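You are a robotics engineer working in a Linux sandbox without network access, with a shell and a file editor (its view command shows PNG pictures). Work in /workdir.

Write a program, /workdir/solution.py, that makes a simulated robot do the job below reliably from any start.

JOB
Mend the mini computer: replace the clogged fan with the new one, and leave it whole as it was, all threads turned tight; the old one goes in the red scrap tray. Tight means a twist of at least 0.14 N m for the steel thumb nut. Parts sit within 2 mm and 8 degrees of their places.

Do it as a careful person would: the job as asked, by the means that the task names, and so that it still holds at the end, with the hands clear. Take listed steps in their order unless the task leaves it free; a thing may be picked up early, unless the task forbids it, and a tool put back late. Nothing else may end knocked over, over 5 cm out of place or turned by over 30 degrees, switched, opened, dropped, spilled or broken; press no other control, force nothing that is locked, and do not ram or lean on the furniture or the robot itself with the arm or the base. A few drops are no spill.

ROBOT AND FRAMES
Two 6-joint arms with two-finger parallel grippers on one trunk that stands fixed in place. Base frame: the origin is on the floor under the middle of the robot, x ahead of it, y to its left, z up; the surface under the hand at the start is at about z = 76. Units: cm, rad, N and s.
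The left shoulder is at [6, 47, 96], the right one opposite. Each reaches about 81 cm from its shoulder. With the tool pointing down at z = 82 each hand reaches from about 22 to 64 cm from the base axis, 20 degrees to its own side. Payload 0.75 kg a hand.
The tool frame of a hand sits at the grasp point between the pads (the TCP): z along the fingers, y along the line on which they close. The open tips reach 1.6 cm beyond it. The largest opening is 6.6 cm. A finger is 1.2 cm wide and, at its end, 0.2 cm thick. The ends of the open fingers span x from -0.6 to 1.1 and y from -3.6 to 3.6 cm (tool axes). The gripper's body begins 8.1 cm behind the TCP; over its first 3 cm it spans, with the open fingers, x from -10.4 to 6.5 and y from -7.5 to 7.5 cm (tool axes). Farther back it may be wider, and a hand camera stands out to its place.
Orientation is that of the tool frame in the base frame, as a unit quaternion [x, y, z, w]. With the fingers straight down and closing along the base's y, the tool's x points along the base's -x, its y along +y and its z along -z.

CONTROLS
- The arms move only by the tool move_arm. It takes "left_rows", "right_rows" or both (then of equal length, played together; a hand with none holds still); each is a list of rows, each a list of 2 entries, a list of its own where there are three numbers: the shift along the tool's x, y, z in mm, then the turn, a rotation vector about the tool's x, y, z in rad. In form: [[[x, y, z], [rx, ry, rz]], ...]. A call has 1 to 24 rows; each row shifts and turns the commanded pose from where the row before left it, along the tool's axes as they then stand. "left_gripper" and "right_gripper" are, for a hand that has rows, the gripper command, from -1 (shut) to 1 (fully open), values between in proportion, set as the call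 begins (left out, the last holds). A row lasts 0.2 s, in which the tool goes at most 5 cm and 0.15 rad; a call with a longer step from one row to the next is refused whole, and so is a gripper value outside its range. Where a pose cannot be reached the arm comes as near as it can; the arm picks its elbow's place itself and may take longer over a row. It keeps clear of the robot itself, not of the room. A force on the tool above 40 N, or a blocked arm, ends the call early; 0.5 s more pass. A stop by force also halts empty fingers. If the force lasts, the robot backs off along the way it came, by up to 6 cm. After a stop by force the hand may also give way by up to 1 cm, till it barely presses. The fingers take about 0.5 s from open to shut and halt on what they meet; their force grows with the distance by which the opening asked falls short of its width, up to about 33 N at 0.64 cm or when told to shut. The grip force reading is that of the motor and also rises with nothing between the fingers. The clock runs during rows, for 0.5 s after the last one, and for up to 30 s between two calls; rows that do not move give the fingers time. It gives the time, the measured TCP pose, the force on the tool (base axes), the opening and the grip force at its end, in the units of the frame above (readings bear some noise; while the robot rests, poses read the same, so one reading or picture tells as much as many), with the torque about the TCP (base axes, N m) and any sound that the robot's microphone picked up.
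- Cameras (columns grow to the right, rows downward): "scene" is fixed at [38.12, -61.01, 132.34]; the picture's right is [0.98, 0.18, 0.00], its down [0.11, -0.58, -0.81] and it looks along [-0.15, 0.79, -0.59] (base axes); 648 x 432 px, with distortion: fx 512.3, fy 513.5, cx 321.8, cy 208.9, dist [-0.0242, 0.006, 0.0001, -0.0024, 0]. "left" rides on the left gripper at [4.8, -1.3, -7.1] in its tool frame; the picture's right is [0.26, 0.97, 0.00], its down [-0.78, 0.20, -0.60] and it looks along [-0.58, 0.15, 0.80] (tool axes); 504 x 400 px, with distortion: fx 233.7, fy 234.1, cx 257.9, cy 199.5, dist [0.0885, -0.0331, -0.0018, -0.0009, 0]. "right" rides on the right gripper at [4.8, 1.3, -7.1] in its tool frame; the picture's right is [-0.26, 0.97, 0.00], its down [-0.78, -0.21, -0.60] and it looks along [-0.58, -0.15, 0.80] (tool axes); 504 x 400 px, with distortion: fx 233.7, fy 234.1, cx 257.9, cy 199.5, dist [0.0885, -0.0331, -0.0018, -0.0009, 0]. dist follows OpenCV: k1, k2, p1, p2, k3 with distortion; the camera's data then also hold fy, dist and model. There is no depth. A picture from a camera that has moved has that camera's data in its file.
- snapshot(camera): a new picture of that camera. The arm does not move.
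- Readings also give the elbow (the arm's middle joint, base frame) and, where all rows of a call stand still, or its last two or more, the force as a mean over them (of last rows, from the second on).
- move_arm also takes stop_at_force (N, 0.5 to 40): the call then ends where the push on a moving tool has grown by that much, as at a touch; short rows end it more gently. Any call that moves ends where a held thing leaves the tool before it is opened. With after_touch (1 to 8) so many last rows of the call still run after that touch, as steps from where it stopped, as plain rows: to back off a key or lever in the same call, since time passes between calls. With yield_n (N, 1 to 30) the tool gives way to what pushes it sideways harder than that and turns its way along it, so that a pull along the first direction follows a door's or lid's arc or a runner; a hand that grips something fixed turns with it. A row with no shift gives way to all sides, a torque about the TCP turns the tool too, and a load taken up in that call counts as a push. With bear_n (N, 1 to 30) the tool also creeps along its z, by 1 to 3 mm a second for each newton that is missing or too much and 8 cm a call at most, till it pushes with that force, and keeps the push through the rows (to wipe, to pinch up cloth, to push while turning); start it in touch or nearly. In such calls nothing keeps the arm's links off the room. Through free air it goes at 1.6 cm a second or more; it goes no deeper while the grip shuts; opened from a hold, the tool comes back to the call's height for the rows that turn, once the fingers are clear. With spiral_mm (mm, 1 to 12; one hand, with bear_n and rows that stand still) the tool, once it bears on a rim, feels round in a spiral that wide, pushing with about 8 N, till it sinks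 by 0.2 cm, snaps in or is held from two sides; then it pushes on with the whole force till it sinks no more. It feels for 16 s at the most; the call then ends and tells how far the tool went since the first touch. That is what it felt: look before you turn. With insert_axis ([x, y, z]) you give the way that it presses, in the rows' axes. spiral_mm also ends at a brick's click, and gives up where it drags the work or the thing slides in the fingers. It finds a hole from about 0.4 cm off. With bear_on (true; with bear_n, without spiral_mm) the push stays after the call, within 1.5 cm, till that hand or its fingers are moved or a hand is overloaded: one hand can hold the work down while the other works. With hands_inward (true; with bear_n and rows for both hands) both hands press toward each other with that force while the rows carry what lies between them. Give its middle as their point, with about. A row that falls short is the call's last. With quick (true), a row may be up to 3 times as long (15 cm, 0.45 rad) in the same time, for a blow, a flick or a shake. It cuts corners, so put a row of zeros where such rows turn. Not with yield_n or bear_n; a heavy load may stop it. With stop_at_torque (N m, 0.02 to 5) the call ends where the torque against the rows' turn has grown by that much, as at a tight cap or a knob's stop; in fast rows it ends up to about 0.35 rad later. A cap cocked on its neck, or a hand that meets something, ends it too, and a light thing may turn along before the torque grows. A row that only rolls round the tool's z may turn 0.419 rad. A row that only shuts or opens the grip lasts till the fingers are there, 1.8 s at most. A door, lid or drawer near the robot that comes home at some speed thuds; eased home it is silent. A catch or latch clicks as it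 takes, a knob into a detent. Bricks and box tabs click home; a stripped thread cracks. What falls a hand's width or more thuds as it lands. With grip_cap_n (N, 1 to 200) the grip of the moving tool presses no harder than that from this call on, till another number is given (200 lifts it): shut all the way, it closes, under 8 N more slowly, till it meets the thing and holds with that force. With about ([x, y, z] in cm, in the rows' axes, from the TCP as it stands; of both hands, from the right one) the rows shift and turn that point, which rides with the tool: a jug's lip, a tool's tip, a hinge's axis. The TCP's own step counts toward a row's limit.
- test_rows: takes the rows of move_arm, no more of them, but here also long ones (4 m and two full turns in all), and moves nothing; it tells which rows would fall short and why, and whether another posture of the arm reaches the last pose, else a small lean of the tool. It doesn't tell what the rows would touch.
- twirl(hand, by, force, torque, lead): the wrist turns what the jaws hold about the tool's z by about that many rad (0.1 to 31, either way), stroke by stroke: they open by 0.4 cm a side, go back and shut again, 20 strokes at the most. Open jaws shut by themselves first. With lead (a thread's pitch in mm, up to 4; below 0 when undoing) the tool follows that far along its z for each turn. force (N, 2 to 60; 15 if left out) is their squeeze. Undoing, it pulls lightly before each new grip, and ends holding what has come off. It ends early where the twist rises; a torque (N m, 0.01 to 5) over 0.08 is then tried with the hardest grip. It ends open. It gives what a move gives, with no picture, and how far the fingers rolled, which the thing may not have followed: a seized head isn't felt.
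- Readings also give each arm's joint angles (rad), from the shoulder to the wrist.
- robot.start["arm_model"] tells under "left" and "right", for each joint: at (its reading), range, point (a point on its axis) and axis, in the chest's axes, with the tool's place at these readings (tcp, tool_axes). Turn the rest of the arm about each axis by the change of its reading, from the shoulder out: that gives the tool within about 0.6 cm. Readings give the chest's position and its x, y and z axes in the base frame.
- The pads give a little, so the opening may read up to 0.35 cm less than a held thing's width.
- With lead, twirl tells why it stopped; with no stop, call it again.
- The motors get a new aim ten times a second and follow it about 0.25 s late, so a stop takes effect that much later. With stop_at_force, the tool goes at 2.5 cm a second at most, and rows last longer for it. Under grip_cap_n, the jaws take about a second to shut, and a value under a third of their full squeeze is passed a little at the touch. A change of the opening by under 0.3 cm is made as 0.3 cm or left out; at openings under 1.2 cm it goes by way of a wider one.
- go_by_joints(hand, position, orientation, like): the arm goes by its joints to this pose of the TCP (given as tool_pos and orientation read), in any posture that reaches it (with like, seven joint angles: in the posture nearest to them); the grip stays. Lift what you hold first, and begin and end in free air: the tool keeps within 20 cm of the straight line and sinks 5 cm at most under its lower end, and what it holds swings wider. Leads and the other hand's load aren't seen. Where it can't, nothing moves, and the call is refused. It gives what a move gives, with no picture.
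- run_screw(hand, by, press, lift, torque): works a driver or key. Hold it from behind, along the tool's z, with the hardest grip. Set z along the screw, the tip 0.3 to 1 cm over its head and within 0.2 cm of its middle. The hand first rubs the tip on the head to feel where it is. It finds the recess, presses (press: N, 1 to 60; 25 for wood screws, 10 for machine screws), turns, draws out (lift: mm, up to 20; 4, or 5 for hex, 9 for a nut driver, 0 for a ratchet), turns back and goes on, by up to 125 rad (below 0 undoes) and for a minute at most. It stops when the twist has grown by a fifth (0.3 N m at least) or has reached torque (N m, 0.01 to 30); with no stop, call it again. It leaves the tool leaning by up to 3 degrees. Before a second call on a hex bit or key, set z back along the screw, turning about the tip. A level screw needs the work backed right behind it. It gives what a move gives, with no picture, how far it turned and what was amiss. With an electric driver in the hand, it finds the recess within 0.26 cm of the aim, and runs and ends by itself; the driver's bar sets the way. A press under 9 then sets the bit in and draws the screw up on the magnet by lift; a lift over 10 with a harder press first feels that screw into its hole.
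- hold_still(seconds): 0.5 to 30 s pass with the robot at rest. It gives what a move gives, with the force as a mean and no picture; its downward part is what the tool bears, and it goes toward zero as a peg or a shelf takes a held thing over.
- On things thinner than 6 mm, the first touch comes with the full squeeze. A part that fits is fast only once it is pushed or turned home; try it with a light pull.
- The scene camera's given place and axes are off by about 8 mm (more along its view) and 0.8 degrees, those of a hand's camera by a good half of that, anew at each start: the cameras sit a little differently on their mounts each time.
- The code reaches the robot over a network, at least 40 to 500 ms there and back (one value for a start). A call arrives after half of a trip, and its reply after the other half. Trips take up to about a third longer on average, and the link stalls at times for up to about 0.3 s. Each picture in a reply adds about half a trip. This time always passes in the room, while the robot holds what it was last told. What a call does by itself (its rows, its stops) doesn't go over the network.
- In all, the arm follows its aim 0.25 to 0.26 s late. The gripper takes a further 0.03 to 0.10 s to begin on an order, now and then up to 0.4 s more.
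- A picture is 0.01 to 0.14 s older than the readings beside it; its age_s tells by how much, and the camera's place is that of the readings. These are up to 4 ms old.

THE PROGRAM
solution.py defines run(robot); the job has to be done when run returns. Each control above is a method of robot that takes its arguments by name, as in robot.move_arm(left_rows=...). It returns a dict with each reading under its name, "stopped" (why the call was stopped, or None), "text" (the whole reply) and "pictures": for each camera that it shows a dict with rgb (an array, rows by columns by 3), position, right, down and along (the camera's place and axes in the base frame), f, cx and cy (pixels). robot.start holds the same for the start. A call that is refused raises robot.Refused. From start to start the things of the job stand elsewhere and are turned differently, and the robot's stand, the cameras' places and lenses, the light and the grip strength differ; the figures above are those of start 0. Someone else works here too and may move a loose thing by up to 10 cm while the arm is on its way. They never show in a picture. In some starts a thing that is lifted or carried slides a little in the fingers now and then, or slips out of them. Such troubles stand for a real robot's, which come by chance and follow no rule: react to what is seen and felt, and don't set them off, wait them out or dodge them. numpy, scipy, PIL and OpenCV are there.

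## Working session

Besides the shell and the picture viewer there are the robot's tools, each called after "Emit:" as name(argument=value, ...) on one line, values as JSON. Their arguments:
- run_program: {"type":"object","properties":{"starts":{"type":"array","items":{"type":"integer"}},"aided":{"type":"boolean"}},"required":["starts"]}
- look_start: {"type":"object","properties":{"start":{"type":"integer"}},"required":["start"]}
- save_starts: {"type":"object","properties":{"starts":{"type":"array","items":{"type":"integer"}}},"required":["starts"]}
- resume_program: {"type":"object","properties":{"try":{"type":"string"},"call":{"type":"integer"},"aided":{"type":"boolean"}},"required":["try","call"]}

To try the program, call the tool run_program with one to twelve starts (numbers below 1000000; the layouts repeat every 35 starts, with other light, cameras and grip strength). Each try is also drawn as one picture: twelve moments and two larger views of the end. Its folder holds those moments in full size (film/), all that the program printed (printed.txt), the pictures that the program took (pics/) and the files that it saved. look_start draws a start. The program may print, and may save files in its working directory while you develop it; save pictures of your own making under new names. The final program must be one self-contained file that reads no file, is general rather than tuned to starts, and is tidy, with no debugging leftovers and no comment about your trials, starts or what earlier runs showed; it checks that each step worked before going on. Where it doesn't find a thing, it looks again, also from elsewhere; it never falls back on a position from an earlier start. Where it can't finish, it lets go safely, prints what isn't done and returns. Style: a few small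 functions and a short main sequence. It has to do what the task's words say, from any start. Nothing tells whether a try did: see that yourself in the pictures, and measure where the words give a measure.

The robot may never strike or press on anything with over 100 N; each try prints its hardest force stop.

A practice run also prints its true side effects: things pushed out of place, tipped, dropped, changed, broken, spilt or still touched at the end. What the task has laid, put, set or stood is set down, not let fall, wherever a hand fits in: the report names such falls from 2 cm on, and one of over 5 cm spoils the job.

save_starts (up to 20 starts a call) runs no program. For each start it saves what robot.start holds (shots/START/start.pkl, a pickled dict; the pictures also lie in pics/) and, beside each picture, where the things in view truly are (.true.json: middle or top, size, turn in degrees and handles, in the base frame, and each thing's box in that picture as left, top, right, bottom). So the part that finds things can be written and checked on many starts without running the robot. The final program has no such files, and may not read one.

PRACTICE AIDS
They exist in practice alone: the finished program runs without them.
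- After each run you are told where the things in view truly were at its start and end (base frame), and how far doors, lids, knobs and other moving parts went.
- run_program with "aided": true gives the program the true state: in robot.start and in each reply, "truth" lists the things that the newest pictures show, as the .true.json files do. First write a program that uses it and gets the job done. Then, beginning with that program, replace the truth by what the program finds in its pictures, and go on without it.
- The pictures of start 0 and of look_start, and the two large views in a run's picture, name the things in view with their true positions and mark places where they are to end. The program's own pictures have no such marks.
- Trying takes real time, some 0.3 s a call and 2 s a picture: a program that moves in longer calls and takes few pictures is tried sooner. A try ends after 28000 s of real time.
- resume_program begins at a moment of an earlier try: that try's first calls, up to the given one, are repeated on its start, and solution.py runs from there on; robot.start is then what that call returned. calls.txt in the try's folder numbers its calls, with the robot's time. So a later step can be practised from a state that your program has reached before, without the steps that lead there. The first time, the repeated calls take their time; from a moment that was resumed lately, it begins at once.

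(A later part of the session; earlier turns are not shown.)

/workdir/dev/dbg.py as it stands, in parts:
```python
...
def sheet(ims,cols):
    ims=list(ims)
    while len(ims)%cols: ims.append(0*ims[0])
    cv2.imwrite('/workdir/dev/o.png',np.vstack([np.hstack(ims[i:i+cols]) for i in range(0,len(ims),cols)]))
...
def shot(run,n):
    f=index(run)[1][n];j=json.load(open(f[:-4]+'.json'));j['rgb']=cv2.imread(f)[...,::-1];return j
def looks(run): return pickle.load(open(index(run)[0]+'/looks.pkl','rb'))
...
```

```bash
cd /workdir/runs; sed -n '/=== STEP 4/,/=== STEP 5/p' 034_start0/log.txt | cut -c1-170; sed -n '/=== STEP 7/,/=== STEP 10/p' 034_start0/log.txt | cut -c1-170
```

```text
 285  558.4 === STEP 4 pull_old_fan
 285  558.4 bring_case_near 
 285  558.4 plan_pull 
 285  558.4 rest  left
 288  569.1 grip right 5 5.0
 288  569.1 approach  right case [-5.05  0.94  4.25] 2.2
 291  581.8   find  right case
 292  581.8     look right case True s 0.80 n 169 [43.34 11.84  1.85] err [0.54 0.04 0.  ] -1.2 tilt 0 tool [-5.52  0.85 10.14]
 294  586.1   look right case True s 0.70 n 171 [43.29 11.87  1.85] err [0.49 0.07 0.  ] -1.2 tilt 0 tool [-5.17  0.88  6.63]
 295  588.4 grip right 2.4 2.42
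 297  592.4 grip right 0 0.42
 298  593.7 press right 6 F 8.7 z 80.41
 299  595.0 grip left 4.8 4.79
 299  595.0 approach  left case [-0.   -0.43  3.58] 3 3
 301  602.2   find  left case
 302  602.2     look left case True s 0.65 n 228 [43.53 11.51  1.79] err [ 0.73 -0.29  0.  ] -4.5 tilt 0 tool [ 0.84 -0.07  9.09]
 305  607.4   look left case True s 0.57 n 230 [43.5  11.63  1.79] err [ 0.8  -0.17  0.  ] -4.5 tilt 0 tool [-0.17 -0.46  6.57]
 307  610.5 look left case True s 0.60 n 197 [43.48 11.64  1.79] err [ 0.78 -0.16  0.  ] -4.4 tilt 0 tool [ 0.13 -0.25  4.48]
 309  613.1 look left case True s 0.64 n 203 [43.54 11.74  1.79] err [ 0.84 -0.06  0.  ] -4.3 tilt 0 tool [ 0.01 -0.41  4.74]
 311  616.0 look left case False s 0.12 n 180 [43.54 11.74  1.79] err [ 0.84 -0.06  0.  ] -4.3 tilt 0 tool [ 0.03 -0.37  3.39]
 311  616.0 PRINT pull_old_fan: the case is out of sight
 311  616.0 recover 
 312  618.2   press left 0 F 0.6 z 79.54
 313  619.6   grip left 5.79 5.77
 315  623.4   press right 0 F -0.5 z 80.34
 316  624.8   grip right 1.42 1.44
 317  627.2 bring_case_near 
 317  627.2 plan_pull 
 317  627.2 rest  left
 321  638.2 grip right 5 5.04
 321  638.2 approach  right case [-5.05  0.94  4.25] 2.2
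 322  641.1   find  right case
 323  641.1     look right case True s 0.81 n 173 [43.48 11.73  1.84] err [ 0.68 -0.07  0.  ] -1.8 tilt 0 tool [-5.16  1.09 10.22]
 325  645.5   look right case True s 0.71 n 171 [43.47 11.78  1.84] err [ 0.67 -0.02  0.  ] -1.6 tilt 0 tool [-5.19  0.77  6.67]
 327  648.3   look right case True s 0.69 n 174 [43.54 11.76  1.84] err [ 0.74 -0.04  0.  ] -1.7 tilt 0 tool [-4.97  0.94  6.43]
 328  650.7 grip right 2.4 2.42
 330  654.7 grip right 0 0.42
 331  656.0 press right 6 F 4.4 z 80.38
 332  657.3 grip left 4.8 4.79
 332  657.3 approach  left case [ 0.   -1.1   3.21] 3 3
 333  661.5   find  left case
 334  661.5     look left case True s 0.62 n 158 [43.47 11.72  1.8 ] err [ 0.67 -0.08  0.  ] -3.6 tilt 0 tool [ 0.29 -1.42  8.38]
 336  665.6   look left case True s 0.54 n 152 [43.43 11.74  1.8 ] err [ 0.63 -0.06  0.  ] -2.8 tilt 0 tool [-0.06 -1.15  6.15]
 338  668.8 look left case True s 0.53 n 150 [43.46 11.77  1.8 ] err [ 0.66 -0.03  0.  ] -2.8 tilt 0 tool [-0.1  -1.17  4.55]
 340  671.8 look left case True s 0.50 n 146 [43.46 11.77  1.8 ] err [ 0.66 -0.03  0.  ] -2.9 tilt 0 tool [-0.02 -1.05  2.97]
 340  671.8 lift_from_case  old fan [0.  0.  1.4] 2
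 341  674.1   grip left 0 3.88
 342  677.1   !! move_arm ['heard: pop'] None ['heard']
 344  679.3   left_behind True 2.0
 346  683.3 press right 0 F 0.7 z 80.44
 347  685.1 grip right 1.6 1.65
 349  690.0 rest  right
 351  701.4 === STEP 5 scrap_old_fan
 422  857.9 === STEP 7 put_on_lid
 422  857.9 take_upright  lid 
 422  857.9   take  left lid [0.38 0.   1.9 ]
 422  857.9     rest  right
 423  859.2     grip left 7.3 6.58
 423  859.2     approach  left lid [0.38 0.   1.9 ] 1.1
 426  869.5       find  left lid
 427  869.5         look left lid True s 0.92 n 246 [42.09 30.69 -3.11] err [ 0.99 -0.21  0.  ] -3.4 tilt 0 tool [0.27 0.14 7.17]
 429  873.8       look left lid True s 0.90 n 242 [42.01 30.7  -3.11] err [ 0.91 -0.2   0.  ] -3.5 tilt 0 tool [0.32 0.09 2.91]
 431  876.7     look left lid True s 0.90 n 237 [41.93 30.71 -3.11] err [ 0.83 -0.19  0.  ] -3.4 tilt 0 tool [0.35 0.01 1.91]
 432  879.5     grip left 0 5.74
 432  879.5 approach  left case [ 0.36 -0.    6.21] 1.2 0
 436  892.3   find  left case
 437  892.3     look left case True s 0.48 n 63 [43.79 11.63  1.8 ] err [ 1.09 -0.17  0.  ] -3.6 tilt 0 tool [0.62 0.04 7.43]
 439  895.5   look left case True s 0.50 n 63 [43.77 11.62  1.8 ] err [ 1.07 -0.18  0.  ] -3.7 tilt 0 tool [0.42 0.   7.39]
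 440  895.5 load left lid s 0.93 n 210 [0.35 0.02 1.91] at [43.36 11.87 81.48] tilt 0.2 err [ 1.06 -0.13 -0.02] -3.5 tilt 1
 442  899.1 look left case True s 0.47 n 61 [43.79 11.62  1.8 ] err [ 1.09 -0.18  0.  ] -3.7 tilt 0 tool [ 0.41 -0.06  6.98]
 444  901.8 look left case True s 0.47 n 60 [43.78 11.62  1.8 ] err [ 1.08 -0.18  0.  ] -3.7 tilt 0 tool [ 0.37 -0.06  6.76]
 445  904.6 roll left 1.25 False tw 0.036 F -1.2 q6 2.53 z 82.72
 447  906.6 load left lid s 0.91 n 209 [0.37 0.02 1.89] at [43.79 11.64 80.3 ] tilt 0.1 err [ 1.09 -0.26 -0.  ] -3.5 tilt 1
 449  909.3 load left lid s 0.91 n 209 [0.36 0.02 1.89] at [43.94 11.57 80.07] tilt 0.4 err [ 1.04 -0.23 -0.13] -3.5 tilt 0
 451  912.2 load left lid s 0.91 n 209 [0.37 0.02 1.88] at [43.94 11.54 80.07] tilt 0.5 err [ 1.04 -0.26 -0.13] -3.4 tilt 0
 452  914.2 press left 0 F 0.3 z 81.95
 455  920.4 roll left -1.25 False tw 0.014 F -1.9 q6 1.30 z 82.79
 456  920.4 load left lid s 0.94 n 209 [0.35 0.02 1.9 ] at [43.6  11.77 80.89] tilt 0.6 err [ 1.1  -0.23 -0.01] -3.7 tilt 0
 458  922.9 look left case True s 0.47 n 61 [43.89 11.43  1.8 ] err [ 1.19 -0.37  0.  ] -3.7 tilt 0 tool [0.74 0.07 6.63]
 460  925.8 look left case True s 0.47 n 61 [43.7  11.61  1.8 ] err [ 1.   -0.19  0.  ] -3.8 tilt 0 tool [ 0.29 -0.14  6.83]
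 462  928.6 look left case True s 0.46 n 61 [43.84 11.5   1.81] err [ 1.14 -0.3   0.  ] -3.5 tilt 0 tool [ 0.74 -0.03  6.58]
 464  931.3 look left case True s 0.46 n 61 [43.59 11.66  1.8 ] err [ 0.89 -0.14  0.  ] -3.6 tilt 0 tool [ 0.34 -0.16  6.74]
 466  934.1 look left case True s 0.47 n 61 [43.72 11.5   1.8 ] err [ 1.02 -0.3   0.  ] -3.6 tilt 0 tool [0.74 0.03 6.72]
 467  936.9 roll left 1.25 False tw 0.025 F -2.9 q6 2.53 z 82.80
 469  939.2 load left lid s 0.91 n 209 [0.36 0.02 1.89] at [43.66 11.76 80.29] tilt 0.4 err [ 1.06 -0.14 -0.01] -3.6 tilt 1
 471  942.1 load left lid s 0.90 n 209 [0.36 0.02 1.89] at [43.64 11.66 79.74] tilt 0.1 err [ 0.94 -0.24  0.04] -3.4 tilt 1
 473  944.7 load left lid s 0.91 n 209 [0.37 0.02 1.88] at [43.7  11.64 79.47] tilt 0.1 err [ 1.   -0.26  0.07] -3.4 tilt 1
 474  947.7 release  left 4
 475  949.0   press left 0 F -2.6 z 80.36
 476  950.4   grip left 6.6 6.61
 477  952.7 === STEP 8 put_on_nut
 477  952.7 take_upright  nut
 477  952.7   take  left nut [-0.15  0.    1.95]
 477  952.7     rest  right
 478  954.0     grip left 3.6 3.6
 478  954.0     approach  left nut [-0.15  0.    1.95] 1.55
 479  959.3       find  left nut
 480  959.3         look left nut True s 0.52 n 56 [37.51 17.84  2.62] err [ 1.01 -0.06  0.  ] 0.0 tilt 0 tool [0.18 0.07 7.9 ]
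 482  963.3       look left nut True s 0.60 n 56 [37.5  17.74  2.62] err [ 1.   -0.16  0.  ] 0.0 tilt 0 tool [-0.12 -0.01  3.44]
 484  966.3     look left nut True s 0.72 n 56 [37.53 17.74  2.62] err [ 1.03 -0.16  0.  ] 0.0 tilt 0 tool [-0.04 -0.04  1.85]
 485  968.5     grip left 0 1.93
 486  968.5 load left nut s 0.74 n 32 [0.05 0.01 1.82] at [37.52 17.77 76.03] tilt 0.0 err [ 1.02 -0.23  0.03] 0.0 tilt 0
 486  968.5 approach  left case [ 4.85 -0.01  6.12] 1.5
 488  976.6   find  left case
 489  976.6     look left case True s 0.92 n 176 [43.68 11.41  1.81] err [ 0.98 -0.49  0.  ] -3.3 tilt 0 tool [ 4.89 -0.1  11.64]
 491  980.8   look left case True s 0.91 n 151 [43.62 11.49  1.81] err [ 0.92 -0.41  0.  ] -3.2 tilt 0 tool [ 4.73 -0.09  7.51]
 492  980.8 load left nut s 0.78 n 32 [0.07 0.02 1.81] at [42.57 16.03 81.69] tilt 0.2 err [ 0.97 -0.17 -0.01] -0.0 tilt 2
 494  984.3 look left case True s 0.85 n 140 [43.59 11.52  1.81] err [ 0.89 -0.38  0.  ] -3.3 tilt 0 tool [ 4.9  -0.07  6.43]
 496  987.8 look left case True s 0.84 n 136 [43.56 11.49  1.81] err [ 0.76 -0.41  0.  ] -3.2 tilt 1 tool [ 4.97 -0.01  5.53]
 497  987.8 load left nut s 0.74 n 32 [0.08 0.02 1.81] at [42.37 16.23 79.73] tilt 1.0 err [ 0.97 -0.27 -0.07] -0.0 tilt 1
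 498  990.6 press left 0 F -2.7 z 81.53
 498  990.6 === STEP 9 tighten_nut
 498  990.6 regrip  [4.95 0.   5.75] 2.8
 499  991.9   press left 0 F -2.3 z 81.53
 500  993.3   grip left 3.3 3.33
 501  994.6   roll left 0.0 False tw 0.034 F -1.3 q6 2.49 z 81.61
 503  996.5   look left case True s 0.78 n 146 [43.62 11.57  1.81] err [ 0.92 -0.33  0.  ] -3.0 tilt 0 tool [ 4.99 -0.01  5.64]
 504  998.7   roll left 0.3 False tw -0.020 F -1.5 q6 2.80 z 81.64
 505 1000.0   grip left 0 1.93
 506 1001.3 press left 8 F 4.3 z 81.64
 507 1005.3 roll left -5.6 False tw -0.015 F 0.2 q6 -2.79 z 81.64
 507 1005.3 regrip  [4.95 0.   5.68] 2.8
 508 1006.7   press left 0 F 0.3 z 81.64
 509 1008.1   grip left 3.3 3.33
 510 1011.8   roll left 5.3 False tw 0.019 F -1.6 q6 2.49 z 81.72
 512 1013.5   look left case True s 0.80 n 156 [43.19 11.61  1.74] err [ 0.79 -0.29  0.  ] -3.0 tilt 0 tool [4.81 0.03 5.65]
 513 1015.9   roll left 0.3 False tw 0.058 F -1.8 q6 2.79 z 81.72
 514 1017.2   grip left 0 1.93
 515 1018.5 press left 8 F 6.0 z 81.79
 516 1022.4 roll left -5.6 False tw -0.049 F 2.5 q6 -2.79 z 81.75
 516 1022.4 regrip  [4.95 0.   5.61] 2.8
 517 1023.8   press left 0 F -0.2 z 81.61
 518 1025.1   grip left 3.3 3.33
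 519 1028.9   roll left 5.23 False tw 0.018 F -0.6 q6 2.42 z 81.95
 521 1030.6   look left case True s 0.79 n 146 [43.13 11.6   1.73] err [ 0.83 -0.4   0.  ] -2.7 tilt 0 tool [ 5.   -0.    5.53]
 522 1032.9   roll left 0.37 False tw 0.036 F -2.6 q6 2.79 z 81.57
 523 1034.2   grip left 0 1.93
 524 1035.6 press left 8 F 8.8 z 81.60
 525 1040.3 roll left -5.6 False tw -0.081 F 2.9 q6 -2.79 z 81.45
 525 1040.3 regrip  [4.95 0.   5.54] 2.8
 526 1041.7   press left 0 F -0.4 z 81.45
 527 1043.1   grip left 3.3 3.33
 528 1046.8   roll left 5.22 False tw 0.001 F -1.6 q6 2.41 z 81.57
 530 1048.6   look left case True s 0.82 n 155 [42.85 11.66  1.68] err [ 0.85 -0.34  0.  ] -2.5 tilt 0 tool [ 4.82 -0.1   5.62]
 532 1051.3   look left case True s 0.79 n 146 [42.83 11.68  1.68] err [ 0.83 -0.32  0.  ] -2.5 tilt 0 tool [4.93 0.01 5.58]
 533 1053.9   roll left 0.44 False tw 0.057 F -1.7 q6 2.79 z 81.66
 534 1055.2   grip left 0 1.93
 535 1056.6 press left 8 F 9.5 z 81.62
 536 1061.0 roll left -5.6 False tw -0.019 F 4.3 q6 -2.80 z 81.58
 536 1061.0 regrip  [4.95 0.   5.46] 2.8
 537 1062.3   press left 0 F 0.5 z 81.58
 538 1063.6   grip left 3.3 3.33
 539 1067.3   roll left 5.16 False tw 0.037 F -1.6 q6 2.36 z 81.66
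 541 1069.0   look left case True s 0.79 n 149 [42.66 11.72  1.65] err [ 0.86 -0.38  0.  ] -2.7 tilt 0 tool [4.9  0.09 5.51]
 542 1071.5   roll left 0.44 False tw 0.008 F -1.8 q6 2.80 z 81.63
 543 1072.8   grip left 0 1.93
 544 1074.2 press left 8 F 9.8 z 81.59
 545 1078.1 roll left -5.6 False tw -0.031 F 4.6 q6 -2.79 z 81.55
 545 1078.1 regrip  [4.95 0.   5.39] 2.8
 546 1079.5   press left 0 F -0.1 z 81.55
 547 1080.7   grip left 3.3 3.29
 548 1084.4   roll left 5.12 False tw -0.049 F -1.2 q6 2.32 z 81.70
 550 1086.1   look left case True s 0.79 n 151 [42.58 11.77  1.65] err [ 0.88 -0.33  0.  ] -2.7 tilt 0 tool [ 4.81 -0.11  5.45]
 552 1088.8   look left case True s 0.80 n 146 [42.55 11.79  1.65] err [ 0.85 -0.31  0.  ] -2.7 tilt 0 tool [ 4.95 -0.01  5.41]
 553 1091.2   roll left 0.47 False tw 0.022 F -1.2 q6 2.80 z 81.52
 554 1092.5   grip left 0 1.93
 555 1093.9 press left 8 F 6.6 z 81.48
 556 1098.3 roll left -5.6 False tw -0.049 F 2.1 q6 -2.80 z 81.44
 556 1098.3 regrip  [5.   0.   5.25] 2.8
 557 1099.7   press left 0 F -1.0 z 81.44
 558 1101.0   grip left 3.3 3.33
 559 1104.7   roll left 5.12 False tw 0.014 F -1.3 q6 2.32 z 81.48
 561 1106.5   look left case True s 0.79 n 142 [42.37 11.79  1.62] err [ 0.87 -0.41  0.  ] -2.4 tilt 0 tool [5.03 0.03 5.24]
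 562 1109.0   roll left 0.48 False tw -0.019 F -1.8 q6 2.79 z 81.28
 563 1110.4   grip left 0 1.93
 564 1111.7 press left 13 F 7.1 z 81.35
 565 1113.0 roll left -0.25 False tw -0.081 F 11.0 q6 2.56 z 81.35
 566 1114.4 roll left -0.25 False tw -0.091 F 5.4 q6 2.31 z 81.35
 567 1115.8 roll left -0.25 False tw -0.030 F 11.4 q6 2.05 z 81.35
 568 1117.1 roll left -0.25 False tw -0.047 F 5.9 q6 1.81 z 81.32
 569 1118.4 roll left -0.25 False tw -0.038 F 5.1 q6 1.55 z 81.32
 570 1119.8 roll left -0.25 False tw -0.098 F 9.2 q6 1.31 z 81.32
 571 1121.2 roll left -0.25 False tw -0.047 F 5.6 q6 1.05 z 81.32
 572 1122.6 roll left -0.25 False tw -0.046 F 5.6 q6 0.80 z 81.32
 573 1124.0 roll left -0.25 False tw -0.019 F 5.5 q6 0.55 z 81.32
 574 1125.3 roll left -0.25 False tw -0.097 F 7.0 q6 0.31 z 81.32
 575 1126.7 roll left -0.25 False tw -0.093 F 7.5 q6 0.05 z 81.32
 576 1128.0 roll left -0.25 False tw -0.070 F 8.4 q6 -0.19 z 81.32
 577 1129.3 roll left -0.25 False tw -0.042 F 6.5 q6 -0.45 z 81.32
 578 1130.8 roll left -0.25 False tw -0.108 F 9.3 q6 -0.70 z 81.32
 579 1132.2 roll left -0.25 False tw -0.051 F 8.4 q6 -0.94 z 81.32
 580 1133.7 roll left -0.25 False tw -0.107 F 10.7 q6 -1.19 z 81.28
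 581 1135.1 roll left -0.25 False tw -0.063 F 10.0 q6 -1.44 z 81.28
 582 1136.4 roll left -0.25 False tw -0.154 F 10.9 q6 -1.68 z 81.28
 583 1137.9 roll left -0.12 False tw -0.179 F 9.6 q6 -1.80 z 81.28
 584 1139.2 roll left -0.12 False tw -0.143 F 13.9 q6 -1.93 z 81.24
 585 1140.6 roll left -0.12 False tw -0.218 F 7.1 q6 -2.04 z 81.24
 586 1142.0 roll left -0.12 False tw -0.185 F 5.6 q6 -2.16 z 81.24
 587 1143.3 roll left -0.12 False tw -0.328 F 12.7 q6 -2.28 z 81.20
 588 1144.6 press left 0 F -0.7 z 81.25
 589 1146.0 grip left 3.6 3.6
 590 1148.4 === STEP 10 put_on_nut
```

View /workdir/runs/034_start0/film.png

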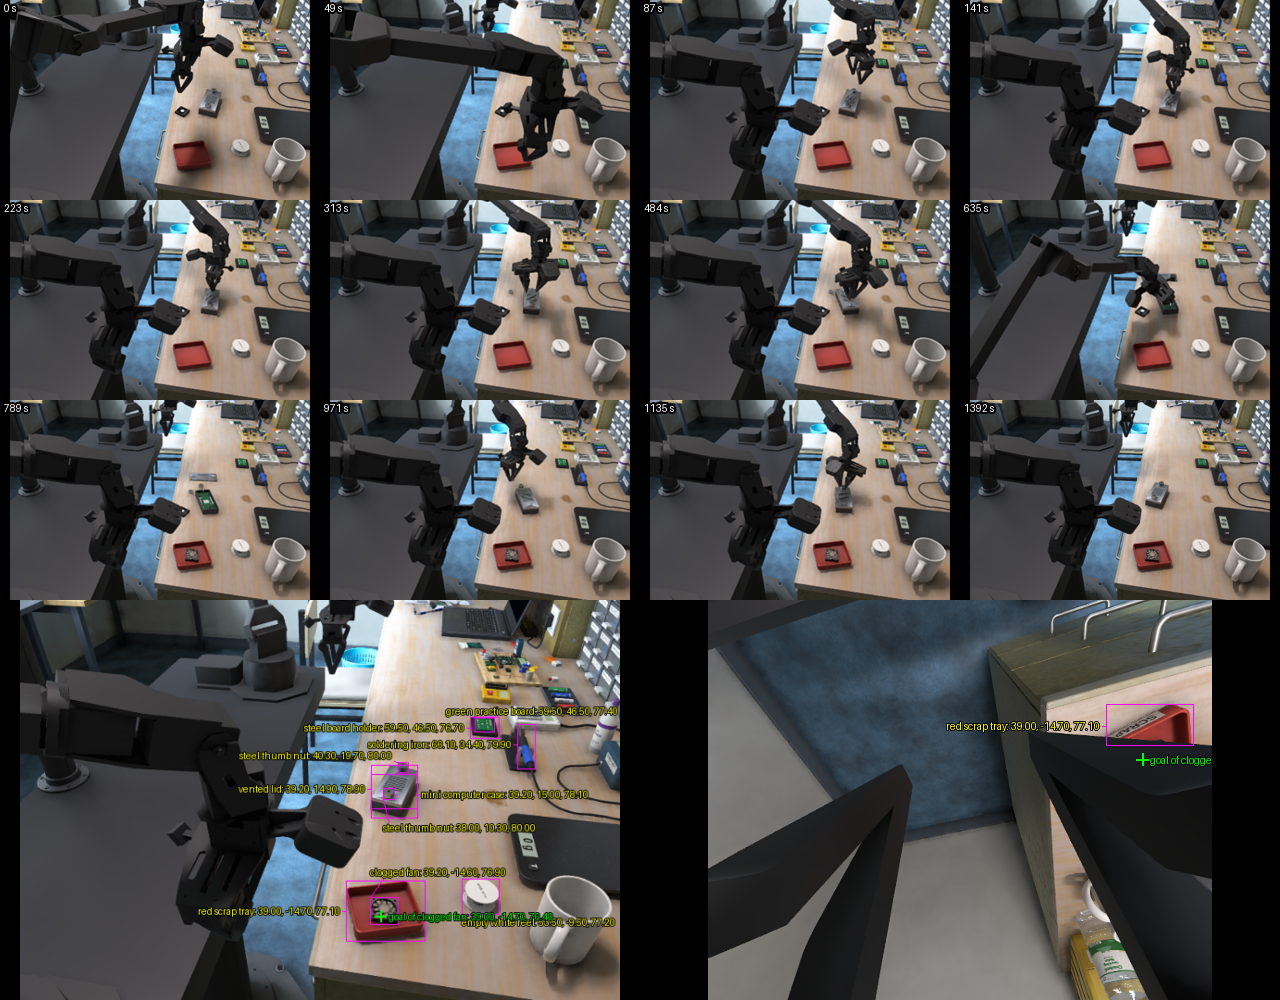

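```bash
cd /workdir/runs; sed -n '/=== STEP 12/,$p' 034_start0/log.txt | cut -c1-170; echo; grep -n "roll left -0\.\|STEP 1[01]" 034_start0/log.txt | tail -22 | cut -c1-100; echo START2; grep "roll left -0\.\|STEP" 034_start2/log.txt | tail -80 | awk '{printf "%s ", ($3=="roll"? $8 : "\n"$0"\n")}'
```

```text
 709 1351.9 === STEP 12 put_case_back
 709 1351.9 shift_case   
 709 1351.9   take  left case [-0.38  0.    2.8 ]
 709 1351.9     rest  right
 710 1354.1     grip left 7.3 6.61
 710 1354.1     approach  left case [-0.38  0.    2.8 ] 4.0
 711 1357.7       find  left case
 712 1357.7         look left case True s 0.91 n 244 [41.39 11.86  1.66] err [ 1.09 -0.04  0.  ] -2.7 tilt 0 tool [-0.4  -0.11 11.17]
 714 1362.0       look left case True s 0.87 n 244 [41.38 11.81  1.66] err [ 1.08 -0.09  0.  ] -2.7 tilt 0 tool [-0.3   0.03  6.72]
 716 1365.7     look left case True s 0.85 n 210 [41.33 11.79  1.66] err [ 1.03 -0.11  0.  ] -2.6 tilt 0 tool [-0.38 -0.11  2.83]
 717 1368.5     grip left 0 5.77
 717 1368.5   set_down  left [40.13 14.81  1.28]
 718 1368.5     load left case s 0.84 n 198 [0.39 0.04 2.8 ] at [41.46 11.83 75.99] tilt 0.1 err [ 1.06 -0.07 -0.01] -2.6 tilt 0
 723 1378.8     release  left 7.1
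 724 1380.1       press left 0 F -4.9 z 78.82
 725 1381.5       grip left 6.6 6.61
 728 1386.5     look left case True s 0.91 n 242 [40.23 14.82  1.29] err [ 1.03 -0.18  0.  ] -2.2 tilt 0 tool [-0.44  0.02 10.18]
 728 1386.5 rest  left
 729 1391.9 rest  right

521: 617 1191.2 === STEP 11 tighten_nut
525: 620 1195.5   roll left -0.0 False tw -0.008 F 0.9 q6 -0.37 z 81.64
587: 686 1319.2 roll left -0.25 False tw -0.052 F 8.9 q6 2.55 z 81.18
588: 687 1320.5 roll left -0.25 False tw -0.044 F 13.3 q6 2.30 z 81.18
589: 688 1321.8 roll left -0.25 False tw -0.096 F 16.3 q6 2.05 z 81.13
590: 689 1323.2 roll left -0.25 False tw -0.084 F 12.0 q6 1.80 z 81.13
591: 690 1324.5 roll left -0.25 False tw -0.097 F 15.2 q6 1.56 z 81.13
592: 691 1325.9 roll left -0.25 False tw -0.062 F 12.2 q6 1.30 z 81.13
593: 692 1327.2 roll left -0.25 False tw -0.068 F 13.3 q6 1.05 z 81.13
594: 693 1328.7 roll left -0.25 False tw -0.069 F 11.1 q6 0.81 z 81.13
595: 694 1330.1 roll left -0.25 False tw -0.049 F 14.7 q6 0.56 z 81.13
596: 695 1331.4 roll left -0.25 False tw -0.057 F 14.4 q6 0.30 z 81.13
597: 696 1332.7 roll left -0.25 False tw -0.067 F 14.2 q6 0.06 z 81.13
598: 697 1334.2 roll left -0.25 False tw -0.059 F 13.9 q6 -0.20 z 81.05
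599: 698 1335.5 roll left -0.25 False tw -0.068 F 12.2 q6 -0.45 z 81.05
600: 699 1336.9 roll left -0.25 False tw -0.072 F 12.4 q6 -0.70 z 81.05
601: 700 1338.2 roll left -0.25 False tw -0.019 F 11.9 q6 -0.95 z 81.05
602: 701 1339.6 roll left -0.25 False tw -0.061 F 13.6 q6 -1.19 z 81.13
603: 702 1340.9 roll left -0.25 False tw -0.126 F 8.0 q6 -1.44 z 81.13
604: 703 1342.2 roll left -0.25 False tw -0.221 F 7.8 q6 -1.68 z 81.05
605: 704 1343.5 roll left -0.12 False tw -0.220 F 9.1 q6 -1.80 z 81.05
606: 705 1344.9 roll left -0.12 False tw -0.308 F 9.0 q6 -1.92 z 80.97
START2

   0    0.0 === STEP 0 look_round
 
  47   77.0 === STEP 1 take_off_nut
 0.015 
 166  242.9 === STEP 2 take_off_nut
 0.002 -0.019 0.032 -0.020 0.003 -0.031 -0.047 -0.081 -0.035 
 266  387.6 === STEP 3 take_off_lid
 
 287  420.1 === STEP 4 pull_old_fan
 
 326  479.0 === STEP 5 scrap_old_fan
 
 366  552.8 === STEP 6 fit_new_fan
 
 442  673.7 === STEP 7 put_on_lid
 
 489  727.0 === STEP 8 put_on_nut
 
 520  762.0 === STEP 9 tighten_nut
 -0.029 -0.005 -0.044 -0.052 -0.023 -0.069 -0.093 0.006 -0.062 -0.068 -0.043 0.005 -0.029 -0.072 0.001 -0.040 -0.016 -0.074 -0.098 -0.128 -0.221 -0.092 -0.018 -0.265 -0.313 
 630  902.6 === STEP 10 put_on_nut
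 
 657  944.5 === STEP 11 tighten_nut
 0.035 0.003 0.020 0.006 0.009 0.037 0.022 -0.067 -0.001 0.028 -0.024 0.050 0.011 -0.004 0.058 0.001 -0.056 -0.172 -0.092 -0.209 -0.163 -0.265 -0.230 -0.165 -0.167 
 751 1066.6 === STEP 12 put_case_back
 
```

```bash
cd /workdir/runs; sed -n '/=== STEP 1 /,/=== STEP 2/p' 034_start3/log.txt | grep -v "press\|grip \|roll" | cut -c1-170; echo; cut -c1-170 034_start7/log.txt | head -50
```

```text
  47   88.8 === STEP 1 take_off_nut
  47   88.8 bring_case_near 
  47   88.8 rest  right
  48   90.5 approach  left case [4.94 0.06 5.25] 1.7
  49   94.3   find  left case
  50   94.3     look left case True s 0.81 n 174 [41.66  7.54 -1.51] err [-1.04 -0.26  0.  ] -0.7 tilt 0 tool [ 5.06  0.34 10.82]
  52   98.4   look left case True s 0.69 n 188 [41.72  7.53 -1.51] err [-0.98 -0.27  0.  ] -0.2 tilt 0 tool [ 4.89 -0.07  7.  ]
  54  101.0 look left case True s 0.64 n 171 [41.71  7.47 -1.51] err [-0.99 -0.33  0.  ] -0.5 tilt 0 tool [4.88 0.13 5.09]
  59  106.7   look left case True s 0.63 n 175 [41.63  7.41 -1.51] err [-1.07 -0.39  0.  ] -0.4 tilt 0 tool [4.79 0.07 5.12]
  68  122.8   look left case True s 0.64 n 167 [41.49  7.47 -1.48] err [-1.11 -0.43  0.  ] -0.0 tilt 0 tool [4.98 0.03 5.26]
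  77  138.6   look left case True s 0.61 n 172 [41.48  7.36 -1.47] err [-1.02 -0.44  0.  ] 0.5 tilt 0 tool [ 4.87 -0.03  5.07]
  79  140.9   look left case True s 0.60 n 173 [41.46  7.36 -1.48] err [-1.04 -0.44  0.  ] 0.2 tilt 0 tool [4.89 0.01 5.12]
  88  156.8   look left case True s 0.63 n 168 [41.45  7.38 -1.47] err [-1.05 -0.42  0.  ] -0.5 tilt 0 tool [4.95 0.11 5.35]
  97  172.6   look left case True s 0.60 n 173 [41.46  7.4  -1.47] err [-1.04 -0.4   0.  ] -0.1 tilt 0 tool [ 4.88 -0.    5.23]
  99  175.0   look left case True s 0.61 n 172 [41.43  7.41 -1.47] err [-1.07 -0.39  0.  ] -0.2 tilt 0 tool [4.93 0.06 5.43]
 108  190.8   look left case True s 0.63 n 176 [41.38  7.39 -1.47] err [-1.12 -0.41  0.  ] -0.4 tilt 0 tool [4.81 0.1  5.38]
 110  193.1   look left case True s 0.62 n 175 [41.39  7.38 -1.47] err [-1.11 -0.42  0.  ] -0.4 tilt 0 tool [4.92 0.03 5.41]
 119  208.9   look left case True s 0.63 n 173 [41.43  7.34 -1.47] err [-1.07 -0.46  0.  ] -0.2 tilt 0 tool [4.91 0.06 5.49]
 128  224.5   look left case True s 0.65 n 174 [41.36  7.36 -1.48] err [-1.14 -0.44  0.  ] -0.6 tilt 0 tool [4.95 0.14 5.86]
 137  240.2   look left case True s 0.63 n 174 [41.33  7.31 -1.46] err [-1.17 -0.39  0.  ] 0.1 tilt 0 tool [4.85 0.07 5.45]
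 139  242.5   look left case True s 0.62 n 176 [41.28  7.32 -1.46] err [-1.22 -0.38  0.  ] 0.3 tilt 0 tool [4.88 0.09 5.53]
 140  244.4 lift_from_case  nut [4.8 0.  3.8] 1.2
 150  258.6   look left case True s 0.65 n 176 [41.29  7.26 -1.46] err [-1.21 -0.44  0.  ] -0.4 tilt 0 tool [4.83 0.09 5.76]
 159  274.5   look left case False s 0.07 n 179 [41.29  7.26 -1.46] err [-5.41  0.76  0.  ] 53.6 tilt 0 tool [4.88 0.09 5.95]
 159  274.5 PRINT take_off_nut: the case is out of sight
 159  274.5 recover 
 165  283.2 bring_case_near 
 165  283.2 rest  right
 166  284.5 approach  left case [4.94 0.06 5.25] 1.7
 167  287.1   find  left case
 168  287.1     look left case True s 0.74 n 278 [45.52  6.03 -2.41] err [-1.18 -0.47  0.  ] -0.9 tilt 0 tool [5.03 0.11 9.77]
 171  293.2   look left case True s 0.70 n 181 [45.52  6.04 -2.4 ] err [-1.18 -0.46  0.  ] -0.4 tilt 0 tool [5.   0.01 7.18]
 173  295.9 look left case True s 0.64 n 174 [45.5  6.1 -2.4] err [-1.2 -0.4  0. ] -0.3 tilt 0 tool [4.94 0.06 5.41]
 178  301.6   look left case True s 0.67 n 170 [45.49  6.13 -2.4 ] err [-1.21 -0.37  0.  ] -0.4 tilt 0 tool [4.95 0.15 5.43]
 187  317.2   look left case False s 0.10 n 174 [45.49  6.13 -2.4 ] err [-2.21  4.13  0.  ] 57.6 tilt 0 tool [4.92 0.05 5.52]
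 187  317.2 PRINT take_off_nut: the case is out of sight
 187  317.2 recover 
 193  326.1 bring_case_near 
 193  326.1 rest  right
 194  327.5 approach  left case [4.94 0.06 5.25] 1.7
 195  329.9   find  left case
 196  329.9     look left case True s 0.76 n 283 [46.53  1.59 -3.41] err [-1.17 -0.41  0.  ] -0.1 tilt 0 tool [ 4.7   0.09 10.94]
 199  336.2   look left case True s 0.66 n 182 [46.62  1.51 -3.4 ] err [-1.08 -0.49  0.  ] 0.3 tilt 0 tool [ 5.02 -0.06  7.03]
 201  339.1 look left case True s 0.61 n 176 [46.6   1.46 -3.4 ] err [-1.1  -0.54  0.  ] -0.0 tilt 0 tool [4.86 0.01 5.27]
 206  344.8   look left case True s 0.64 n 169 [46.64  1.56 -3.4 ] err [-1.06 -0.44  0.  ] -0.1 tilt 0 tool [4.95 0.07 5.44]
 215  360.4   look left case True s 0.61 n 176 [46.59  1.53 -3.41] err [-1.01 -0.47  0.  ] -0.4 tilt 0 tool [4.82 0.05 5.29]
 224  376.1   look left case True s 0.62 n 178 [46.49  1.52 -3.42] err [-1.11 -0.48  0.  ] 0.1 tilt 0 tool [4.78 0.06 5.35]
 233  391.9   look left case True s 0.63 n 172 [46.44  1.6  -3.43] err [-1.06 -0.4   0.  ] -0.4 tilt 0 tool [4.9  0.12 5.3 ]
 242  407.7   look left case True s 0.62 n 178 [46.39  1.53 -3.42] err [-1.11 -0.47  0.  ] 0.0 tilt 0 tool [ 4.86 -0.07  5.36]
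 244  410.1   look left case True s 0.63 n 176 [46.38  1.57 -3.42] err [-1.12 -0.43  0.  ] 0.1 tilt 0 tool [4.84 0.1  5.59]
 253  425.9   look left case True s 0.61 n 175 [46.34  1.61 -3.41] err [-1.16 -0.39  0.  ] 0.6 tilt 0 tool [4.89 0.03 5.59]
 262  441.3   look left case True s 0.62 n 175 [46.26  1.59 -3.41] err [-1.14 -0.41  0.  ] 0.5 tilt 0 tool [4.89 0.07 5.57]
 271  457.0   look left case True s 0.63 n 180 [46.27  1.5  -3.43] err [-1.13 -0.4   0.  ] -0.2 tilt 0 tool [4.82 0.04 5.78]
 280  473.0   look left case True s 0.61 n 177 [46.25  1.51 -3.43] err [-1.05 -0.39  0.  ] -0.3 tilt 0 tool [4.89 0.01 5.73]
 281  474.8 lift_from_case  nut [4.8 0.  3.8] 1.2
 284  478.0   left_behind True 1.14
 284  478.0 park  left 
 289  486.7   set_down  left [33.   17.    3.14]
 290  486.7     load left nut s 0.71 n 33 [0.08 0.01 1.91] at [32.98 16.92 79.63] tilt 0.9 err [-0.92 -0.48  0.03] 0.0 tilt 0
 292  492.1     release  left 3.8
 296  496.7     look left nut True s 0.75 n 56 [32.91 16.91 -3.13] err [-0.89 -0.59  0.  ] 0.0 tilt 0 tool [ 0.02 -0.18  5.78]
 296  496.7 === STEP 2 take_off_nut

   0    0.0 === STEP 0 look_round
   0    0.0 rest  left
   1    3.5 rest  right
   3    6.3 spot  tray 
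   3    6.3 spot  case 
   3    6.3 spot  new fan 
   3    6.3 rest  right
   5   16.8   grip left 6.6 6.6
   6   16.8 calibrate left False [ 4.8  -1.27 -7.06]
   7   18.0 grip left 6.6 6.6
   9   23.5   grip left 6.6 6.6
  10   23.5 calibrate left False [ 4.8  -1.27 -7.06]
  11   24.7 grip left 6.6 6.6
  14   34.3   grip left 6.6 6.6
  15   34.3 calibrate left False [ 4.8  -1.27 -7.06]
  16   35.5 grip left 6.6 6.6
  16   35.5 PRINT look_round: the left camera does not see its fingers
  16   35.5 recover 
  17   36.6   press left 0 F 1.5 z 88.44
  18   37.4   grip left 7.6 6.6
  20   39.9   press right 0 F -0.8 z 95.83
  21   40.8   grip right 7.6 6.6
  22   42.2 rest  left
  24   53.2 rest  right
  25   53.2 spot  tray 
  25   53.2 spot  case 
  25   53.2 spot  new fan 
  25   53.2 rest  right
  27   61.9   grip left 6.6 6.6
  28   61.9 calibrate left False [ 4.8  -1.27 -7.06]
  29   63.1 grip left 6.6 6.6
  31   68.6   grip left 6.6 6.6
  32   68.6 calibrate left False [ 4.8  -1.27 -7.06]
  33   69.8 grip left 6.6 6.6
  36   79.4   grip left 6.6 6.6
  37   79.4 calibrate left False [ 4.8  -1.27 -7.06]
  38   80.6 grip left 6.6 6.6
  38   80.6 PRINT look_round: the left camera does not see its fingers
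  38   80.6 recover 
  39   81.7   press left 0 F -0.1 z 88.60
  40   82.5   grip left 7.6 6.6
  42   85.0   press right 0 F 0.6 z 95.80
  43   85.9   grip right 7.6 6.6
  44   87.3 rest  left
  46   98.2 rest  right
  47   98.2 spot  tray 
  47   98.2 spot  case 
  47   98.2 PRINT look_round: the case is not to be seen
  47   98.2 recover 
  48  103.6   press left 0 F -1.5 z 95.72
```

```bash
cd /workdir/runs; sed -n '/ 13[0-9] .*regrip/,/ 165 /p' 034_start3/log.txt | cut -c1-170 | head -50; cd ../dev; cat > q.py <<'E'
from dbg import *
import pickle
ims=[]
for n in (6,10,15):
    s=shot('034_start7',n);ims.append(cv2.resize(s['rgb'][...,::-1],None,fx=1,fy=1))
for n in (139,143,159):
    s=shot('034_start3',n);ims.append(s['rgb'][...,::-1])
sheet(ims,3)
E
python q.py
```

```text
 132  233.6 regrip  [4.94 0.06 5.75] 
 133  234.9   press left 0 F 0.4 z 81.86
 134  236.0   grip left 3.3 3.32
 135  238.6   roll left -2.98 False tw -0.024 F 1.3 q6 -0.17 z 81.77
 137  240.2   look left case True s 0.63 n 174 [41.33  7.31 -1.46] err [-1.17 -0.39  0.  ] 0.1 tilt 0 tool [4.85 0.07 5.45]
 139  242.5   look left case True s 0.62 n 176 [41.28  7.32 -1.46] err [-1.22 -0.38  0.  ] 0.3 tilt 0 tool [4.88 0.09 5.53]
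 140  244.4   grip left 0 1.93
 140  244.4 lift_from_case  nut [4.8 0.  3.8] 1.2
 141  245.4   grip left 0 1.93
 145  253.5 regrip  [4.94 0.06 5.75] -2.8
 146  254.7   press left 0 F -0.4 z 81.75
 147  255.9   grip left 3.3 3.34
 148  257.0   roll left -0.0 False tw 0.025 F 0.9 q6 -0.16 z 81.75
 150  258.6   look left case True s 0.65 n 176 [41.29  7.26 -1.46] err [-1.21 -0.44  0.  ] -0.4 tilt 0 tool [4.83 0.09 5.76]
 151  261.9   roll left -2.63 False tw -0.052 F -0.7 q6 -2.79 z 81.59
 152  263.1   grip left 0 1.93
 153  264.2 press left 6 F 8.4 z 81.59
 154  268.0 roll left 5.6 False tw 0.167 F 3.3 q6 2.79 z 81.63
 154  268.0 regrip  [4.94 0.06 5.75] 
 155  269.2   press left 0 F 2.5 z 81.54
 156  270.4   grip left 3.3 3.3
 157  272.9   roll left -2.96 False tw -0.018 F -1.3 q6 -0.15 z 81.45
 159  274.5   look left case False s 0.07 n 179 [41.29  7.26 -1.46] err [-5.41  0.76  0.  ] 53.6 tilt 0 tool [4.88 0.09 5.95]
 159  274.5 PRINT take_off_nut: the case is out of sight
 159  274.5 recover 
 160  276.5   press left 0 F 0.4 z 81.90
 161  277.4   grip left 4.3 4.3
 163  280.6   press right 0 F 0.0 z 95.81
 164  281.6   grip right 7.59 6.59
 165  283.2 bring_case_near Traceback (most recent call last):
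  File "/workdir/dev/q.py", line 7, in <module>
    s=shot('034_start3',n);ims.append(s['rgb'][...,::-1])
  File "/workdir/dev/dbg.py", line 34, in shot
    f=index(run)[1][n];j=json.load(open(f[:-4]+'.json'));j['rgb']=cv2.imread(f)[...,::-1];return j
      ~~~~~~~~~~~~~^^^
KeyError: 143
```

View /workdir/dev/o.png

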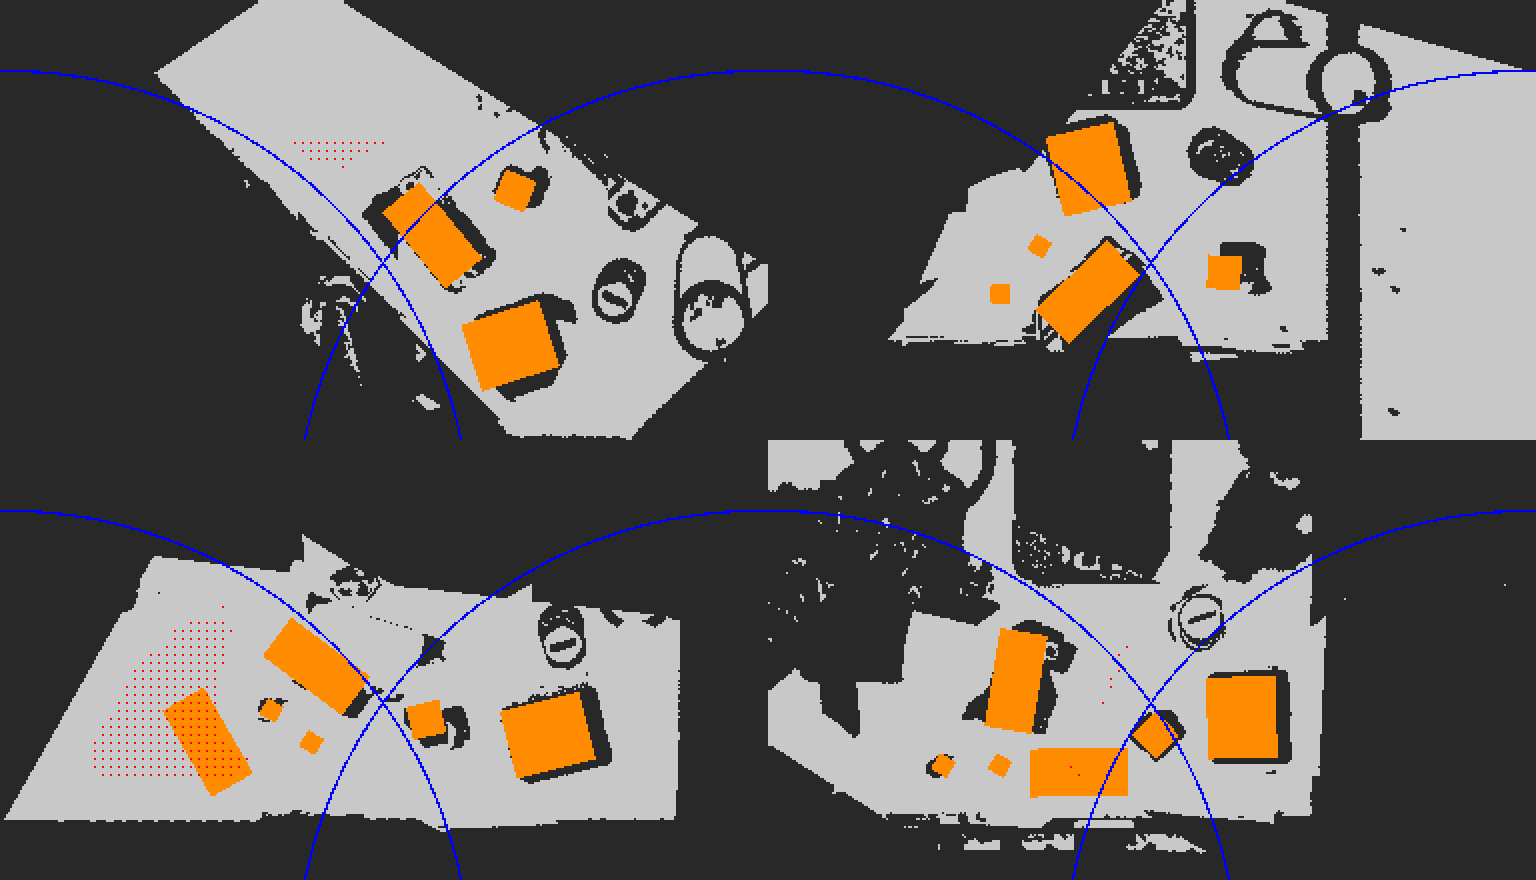

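```bash
cd /workdir/dev; cat > q.py <<'E'
from dbg import *
import pickle
for n,text,sh,cam,T,truth in looks('034_start3'):
    if n>45 and n<290:
        print(n,[(x['name'][:8],x['centre'],x['yaw'],x['tilt']) for x in truth if 'centre' in x and x['name'] in('steel thumb nut','mini computer case')])
ims=[]
for n in (6,10,15):
    s=shot('034_start7',n);ims.append(cv2.resize(s['rgb'][...,::-1],None,fx=1,fy=1))
for n in (139,150,159):
    s=shot('034_start3',n);ims.append(s['rgb'][...,::-1])
sheet(ims,3)
E
python q.py; sed -n '140,146p;154p' ../runs/034_start3/calls.txt | cut -c1-250
```

```text
50 [('mini com', [42.7, 7.8, 78.1], -86.0, 0), ('steel th', [42.4, 12.6, 80.0], -86.0, 0), ('steel th', [43.0, 3.0, 80.0], -86.0, 0)]
52 [('mini com', [42.7, 7.8, 78.1], -86.0, 0), ('steel th', [42.4, 12.6, 80.0], -86.0, 0), ('steel th', [43.0, 3.0, 80.0], -86.0, 0)]
54 [('mini com', [42.7, 7.8, 78.1], -86.0, 0), ('steel th', [42.4, 12.6, 80.0], -86.0, 0), ('steel th', [43.0, 3.0, 80.0], -86.0, 0)]
59 [('mini com', [42.7, 7.8, 78.1], -86.0, 0), ('steel th', [42.4, 12.6, 80.0], -86.0, 0), ('steel th', [43.0, 3.0, 80.0], -86.0, 0)]
68 [('mini com', [42.6, 7.9, 78.1], -85.0, 0), ('steel th', [42.1, 12.6, 80.0], -85.0, 0), ('steel th', [43.0, 3.1, 80.1], -123.0, 0)]
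77 [('mini com', [42.5, 7.8, 78.1], -85.0, 0), ('steel th', [42.1, 12.6, 80.0], -85.0, 0), ('steel th', [43.0, 3.0, 80.1], -164.0, 0)]
79 [('mini com', [42.5, 7.8, 78.1], -85.0, 0), ('steel th', [42.1, 12.6, 80.0], -85.0, 0), ('steel th', [43.0, 3.0, 80.1], -164.0, 0)]
88 [('mini com', [42.5, 7.8, 78.1], -84.0, 0), ('steel th', [42.0, 12.6, 80.0], -84.0, 0), ('steel th', [43.0, 3.0, 80.2], 156.0, 0)]
97 [('mini com', [42.5, 7.8, 78.1], -84.0, 0), ('steel th', [42.0, 12.6, 80.0], -84.0, 0), ('steel th', [43.0, 3.0, 80.3], 119.0, 0)]
99 [('mini com', [42.5, 7.8, 78.1], -84.0, 0), ('steel th', [42.0, 12.6, 80.0], -84.0, 0), ('steel th', [43.0, 3.0, 80.3], 119.0, 0)]
108 [('mini com', [42.5, 7.8, 78.1], -84.0, 0), ('steel th', [42.0, 12.6, 80.0], -84.0, 0), ('steel th', [43.0, 3.0, 80.4], 80.0, 0)]
110 [('mini com', [42.5, 7.8, 78.1], -84.0, 0), ('steel th', [42.0, 12.6, 80.0], -84.0, 0), ('steel th', [43.0, 3.0, 80.4], 80.0, 0)]
119 [('mini com', [42.5, 7.8, 78.1], -84.0, 0), ('steel th', [42.1, 12.6, 80.0], -84.0, 0), ('steel th', [43.0, 3.0, 80.4], 39.0, 0)]
128 [('mini com', [42.5, 7.8, 78.1], -84.0, 0), ('steel th', [42.1, 12.6, 80.0], -84.0, 0), ('steel th', [43.0, 3.0, 80.5], 2.0, 0)]
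137 [('mini com', [42.5, 7.7, 78.1], -84.0, 0), ('steel th', [41.9, 12.5, 80.0], -83.0, 0), ('steel th', [43.0, 3.0, 80.5], -36.0, 0)]
139 [('mini com', [42.5, 7.7, 78.1], -84.0, 0), ('steel th', [41.9, 12.5, 80.0], -83.0, 0), ('steel th', [43.0, 3.0, 80.5], -36.0, 0)]
150 [('mini com', [42.5, 7.7, 78.1], -83.0, 0), ('steel th', [41.9, 12.5, 80.0], -83.0, 0), ('steel th', [43.1, 2.9, 80.5], -37.0, 0)]
159 [('mini com', [46.7, 6.5, 78.1], -137.0, 0), ('steel th', [50.2, 9.8, 80.0], -137.0, 0), ('steel th', [43.2, 3.2, 80.5], -90.0, 0)]
168 [('mini com', [46.7, 6.5, 78.1], -137.0, 0), ('steel th', [50.2, 9.8, 80.0], -137.0, 0), ('steel th', [43.2, 3.2, 80.5], -90.0, 0)]
171 [('mini com', [46.7, 6.5, 78.1], -137.0, 0), ('steel th', [50.2, 9.8, 80.0], -137.0, 0), ('steel th', [43.2, 3.2, 80.5], -90.0, 0)]
173 [('mini com', [46.7, 6.5, 78.1], -137.0, 0), ('steel th', [50.2, 9.8, 80.0], -137.0, 0), ('steel th', [43.2, 3.2, 80.5], -90.0, 0)]
178 [('mini com', [46.7, 6.5, 78.1], -137.0, 0), ('steel th', [50.2, 9.8, 80.0], -137.0, 0), ('steel th', [43.2, 3.2, 80.5], -90.0, 0)]
187 [('mini com', [47.7, 2.0, 78.1], 165.0, 0), ('steel th', [52.4, 0.7, 80.0], 165.0, 0), ('steel th', [43.1, 3.2, 80.5], -147.0, 0)]
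196 [('mini com', [47.7, 2.0, 78.1], 165.0, 0), ('steel th', [52.4, 0.7, 80.0], 165.0, 0), ('steel th', [43.1, 3.2, 80.5], -147.0, 0)]
199 [('mini com', [47.7, 2.0, 78.1], 165.0, 0), ('steel th', [52.4, 0.7, 80.0], 165.0, 0), ('steel th', [43.1, 3.2, 80.5], -147.0, 0)]
201 [('mini com', [47.7, 2.0, 78.1], 165.0, 0), ('steel th', [52.4, 0.7, 80.0], 165.0, 0), ('steel th', [43.1, 3.2, 80.5], -147.0, 0)]
206 [('mini com', [47.7, 2.0, 78.1], 165.0, 0), ('steel th', [52.4, 0.7, 80.0], 165.0, 0), ('steel th', [43.1, 3.2, 80.5], -147.0, 0)]
215 [('mini com', [47.6, 2.0, 78.1], 165.0, 0), ('steel th', [52.3, 0.7, 80.0], 165.0, 0), ('steel th', [43.0, 3.3, 80.5], 172.0, 0)]
224 [('mini com', [47.6, 2.0, 78.1], 164.0, 0), ('steel th', [52.2, 0.7, 80.0], 164.0, 0), ('steel th', [43.0, 3.3, 80.5], 129.0, 0)]
233 [('mini com', [47.5, 2.0, 78.1], 164.0, 0), ('steel th', [52.1, 0.7, 80.0], 164.0, 0), ('steel th', [42.9, 3.4, 80.5], 91.0, 0)]
242 [('mini com', [47.5, 2.0, 78.1], 164.0, 0), ('steel th', [52.1, 0.7, 80.0], 164.0, 0), ('steel th', [42.8, 3.3, 80.5], 51.0, 0)]
244 [('mini com', [47.5, 2.0, 78.1], 164.0, 0), ('steel th', [52.1, 0.7, 80.0], 164.0, 0), ('steel th', [42.8, 3.3, 80.5], 51.0, 0)]
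253 [('mini com', [47.5, 2.0, 78.1], 164.0, 0), ('steel th', [52.1, 0.7, 80.0], 164.0, 0), ('steel th', [42.8, 3.3, 80.5], 11.0, 0)]
262 [('mini com', [47.4, 2.0, 78.1], 164.0, 0), ('steel th', [52.0, 0.6, 80.0], 164.0, 0), ('steel th', [42.8, 3.2, 80.5], -25.0, 0)]
271 [('mini com', [47.4, 1.9, 78.1], 164.0, 0), ('steel th', [52.0, 0.6, 80.0], 164.0, 0), ('steel th', [42.8, 3.3, 80.5], -66.0, 0)]
280 [('mini com', [47.3, 1.9, 78.1], 164.0, 0), ('steel th', [51.9, 0.6, 80.0], 164.0, 0), ('steel th', [42.7, 3.3, 80.5], -108.0, 0)]
140 244.4 s move_arm
141 245.4 s move_arm
142 247.7 s move_arm
143 249.7 s move_arm
144 251.5 s move_arm
145 253.5 s move_arm
146 254.7 s move_arm
154 268.0 s move_arm
```

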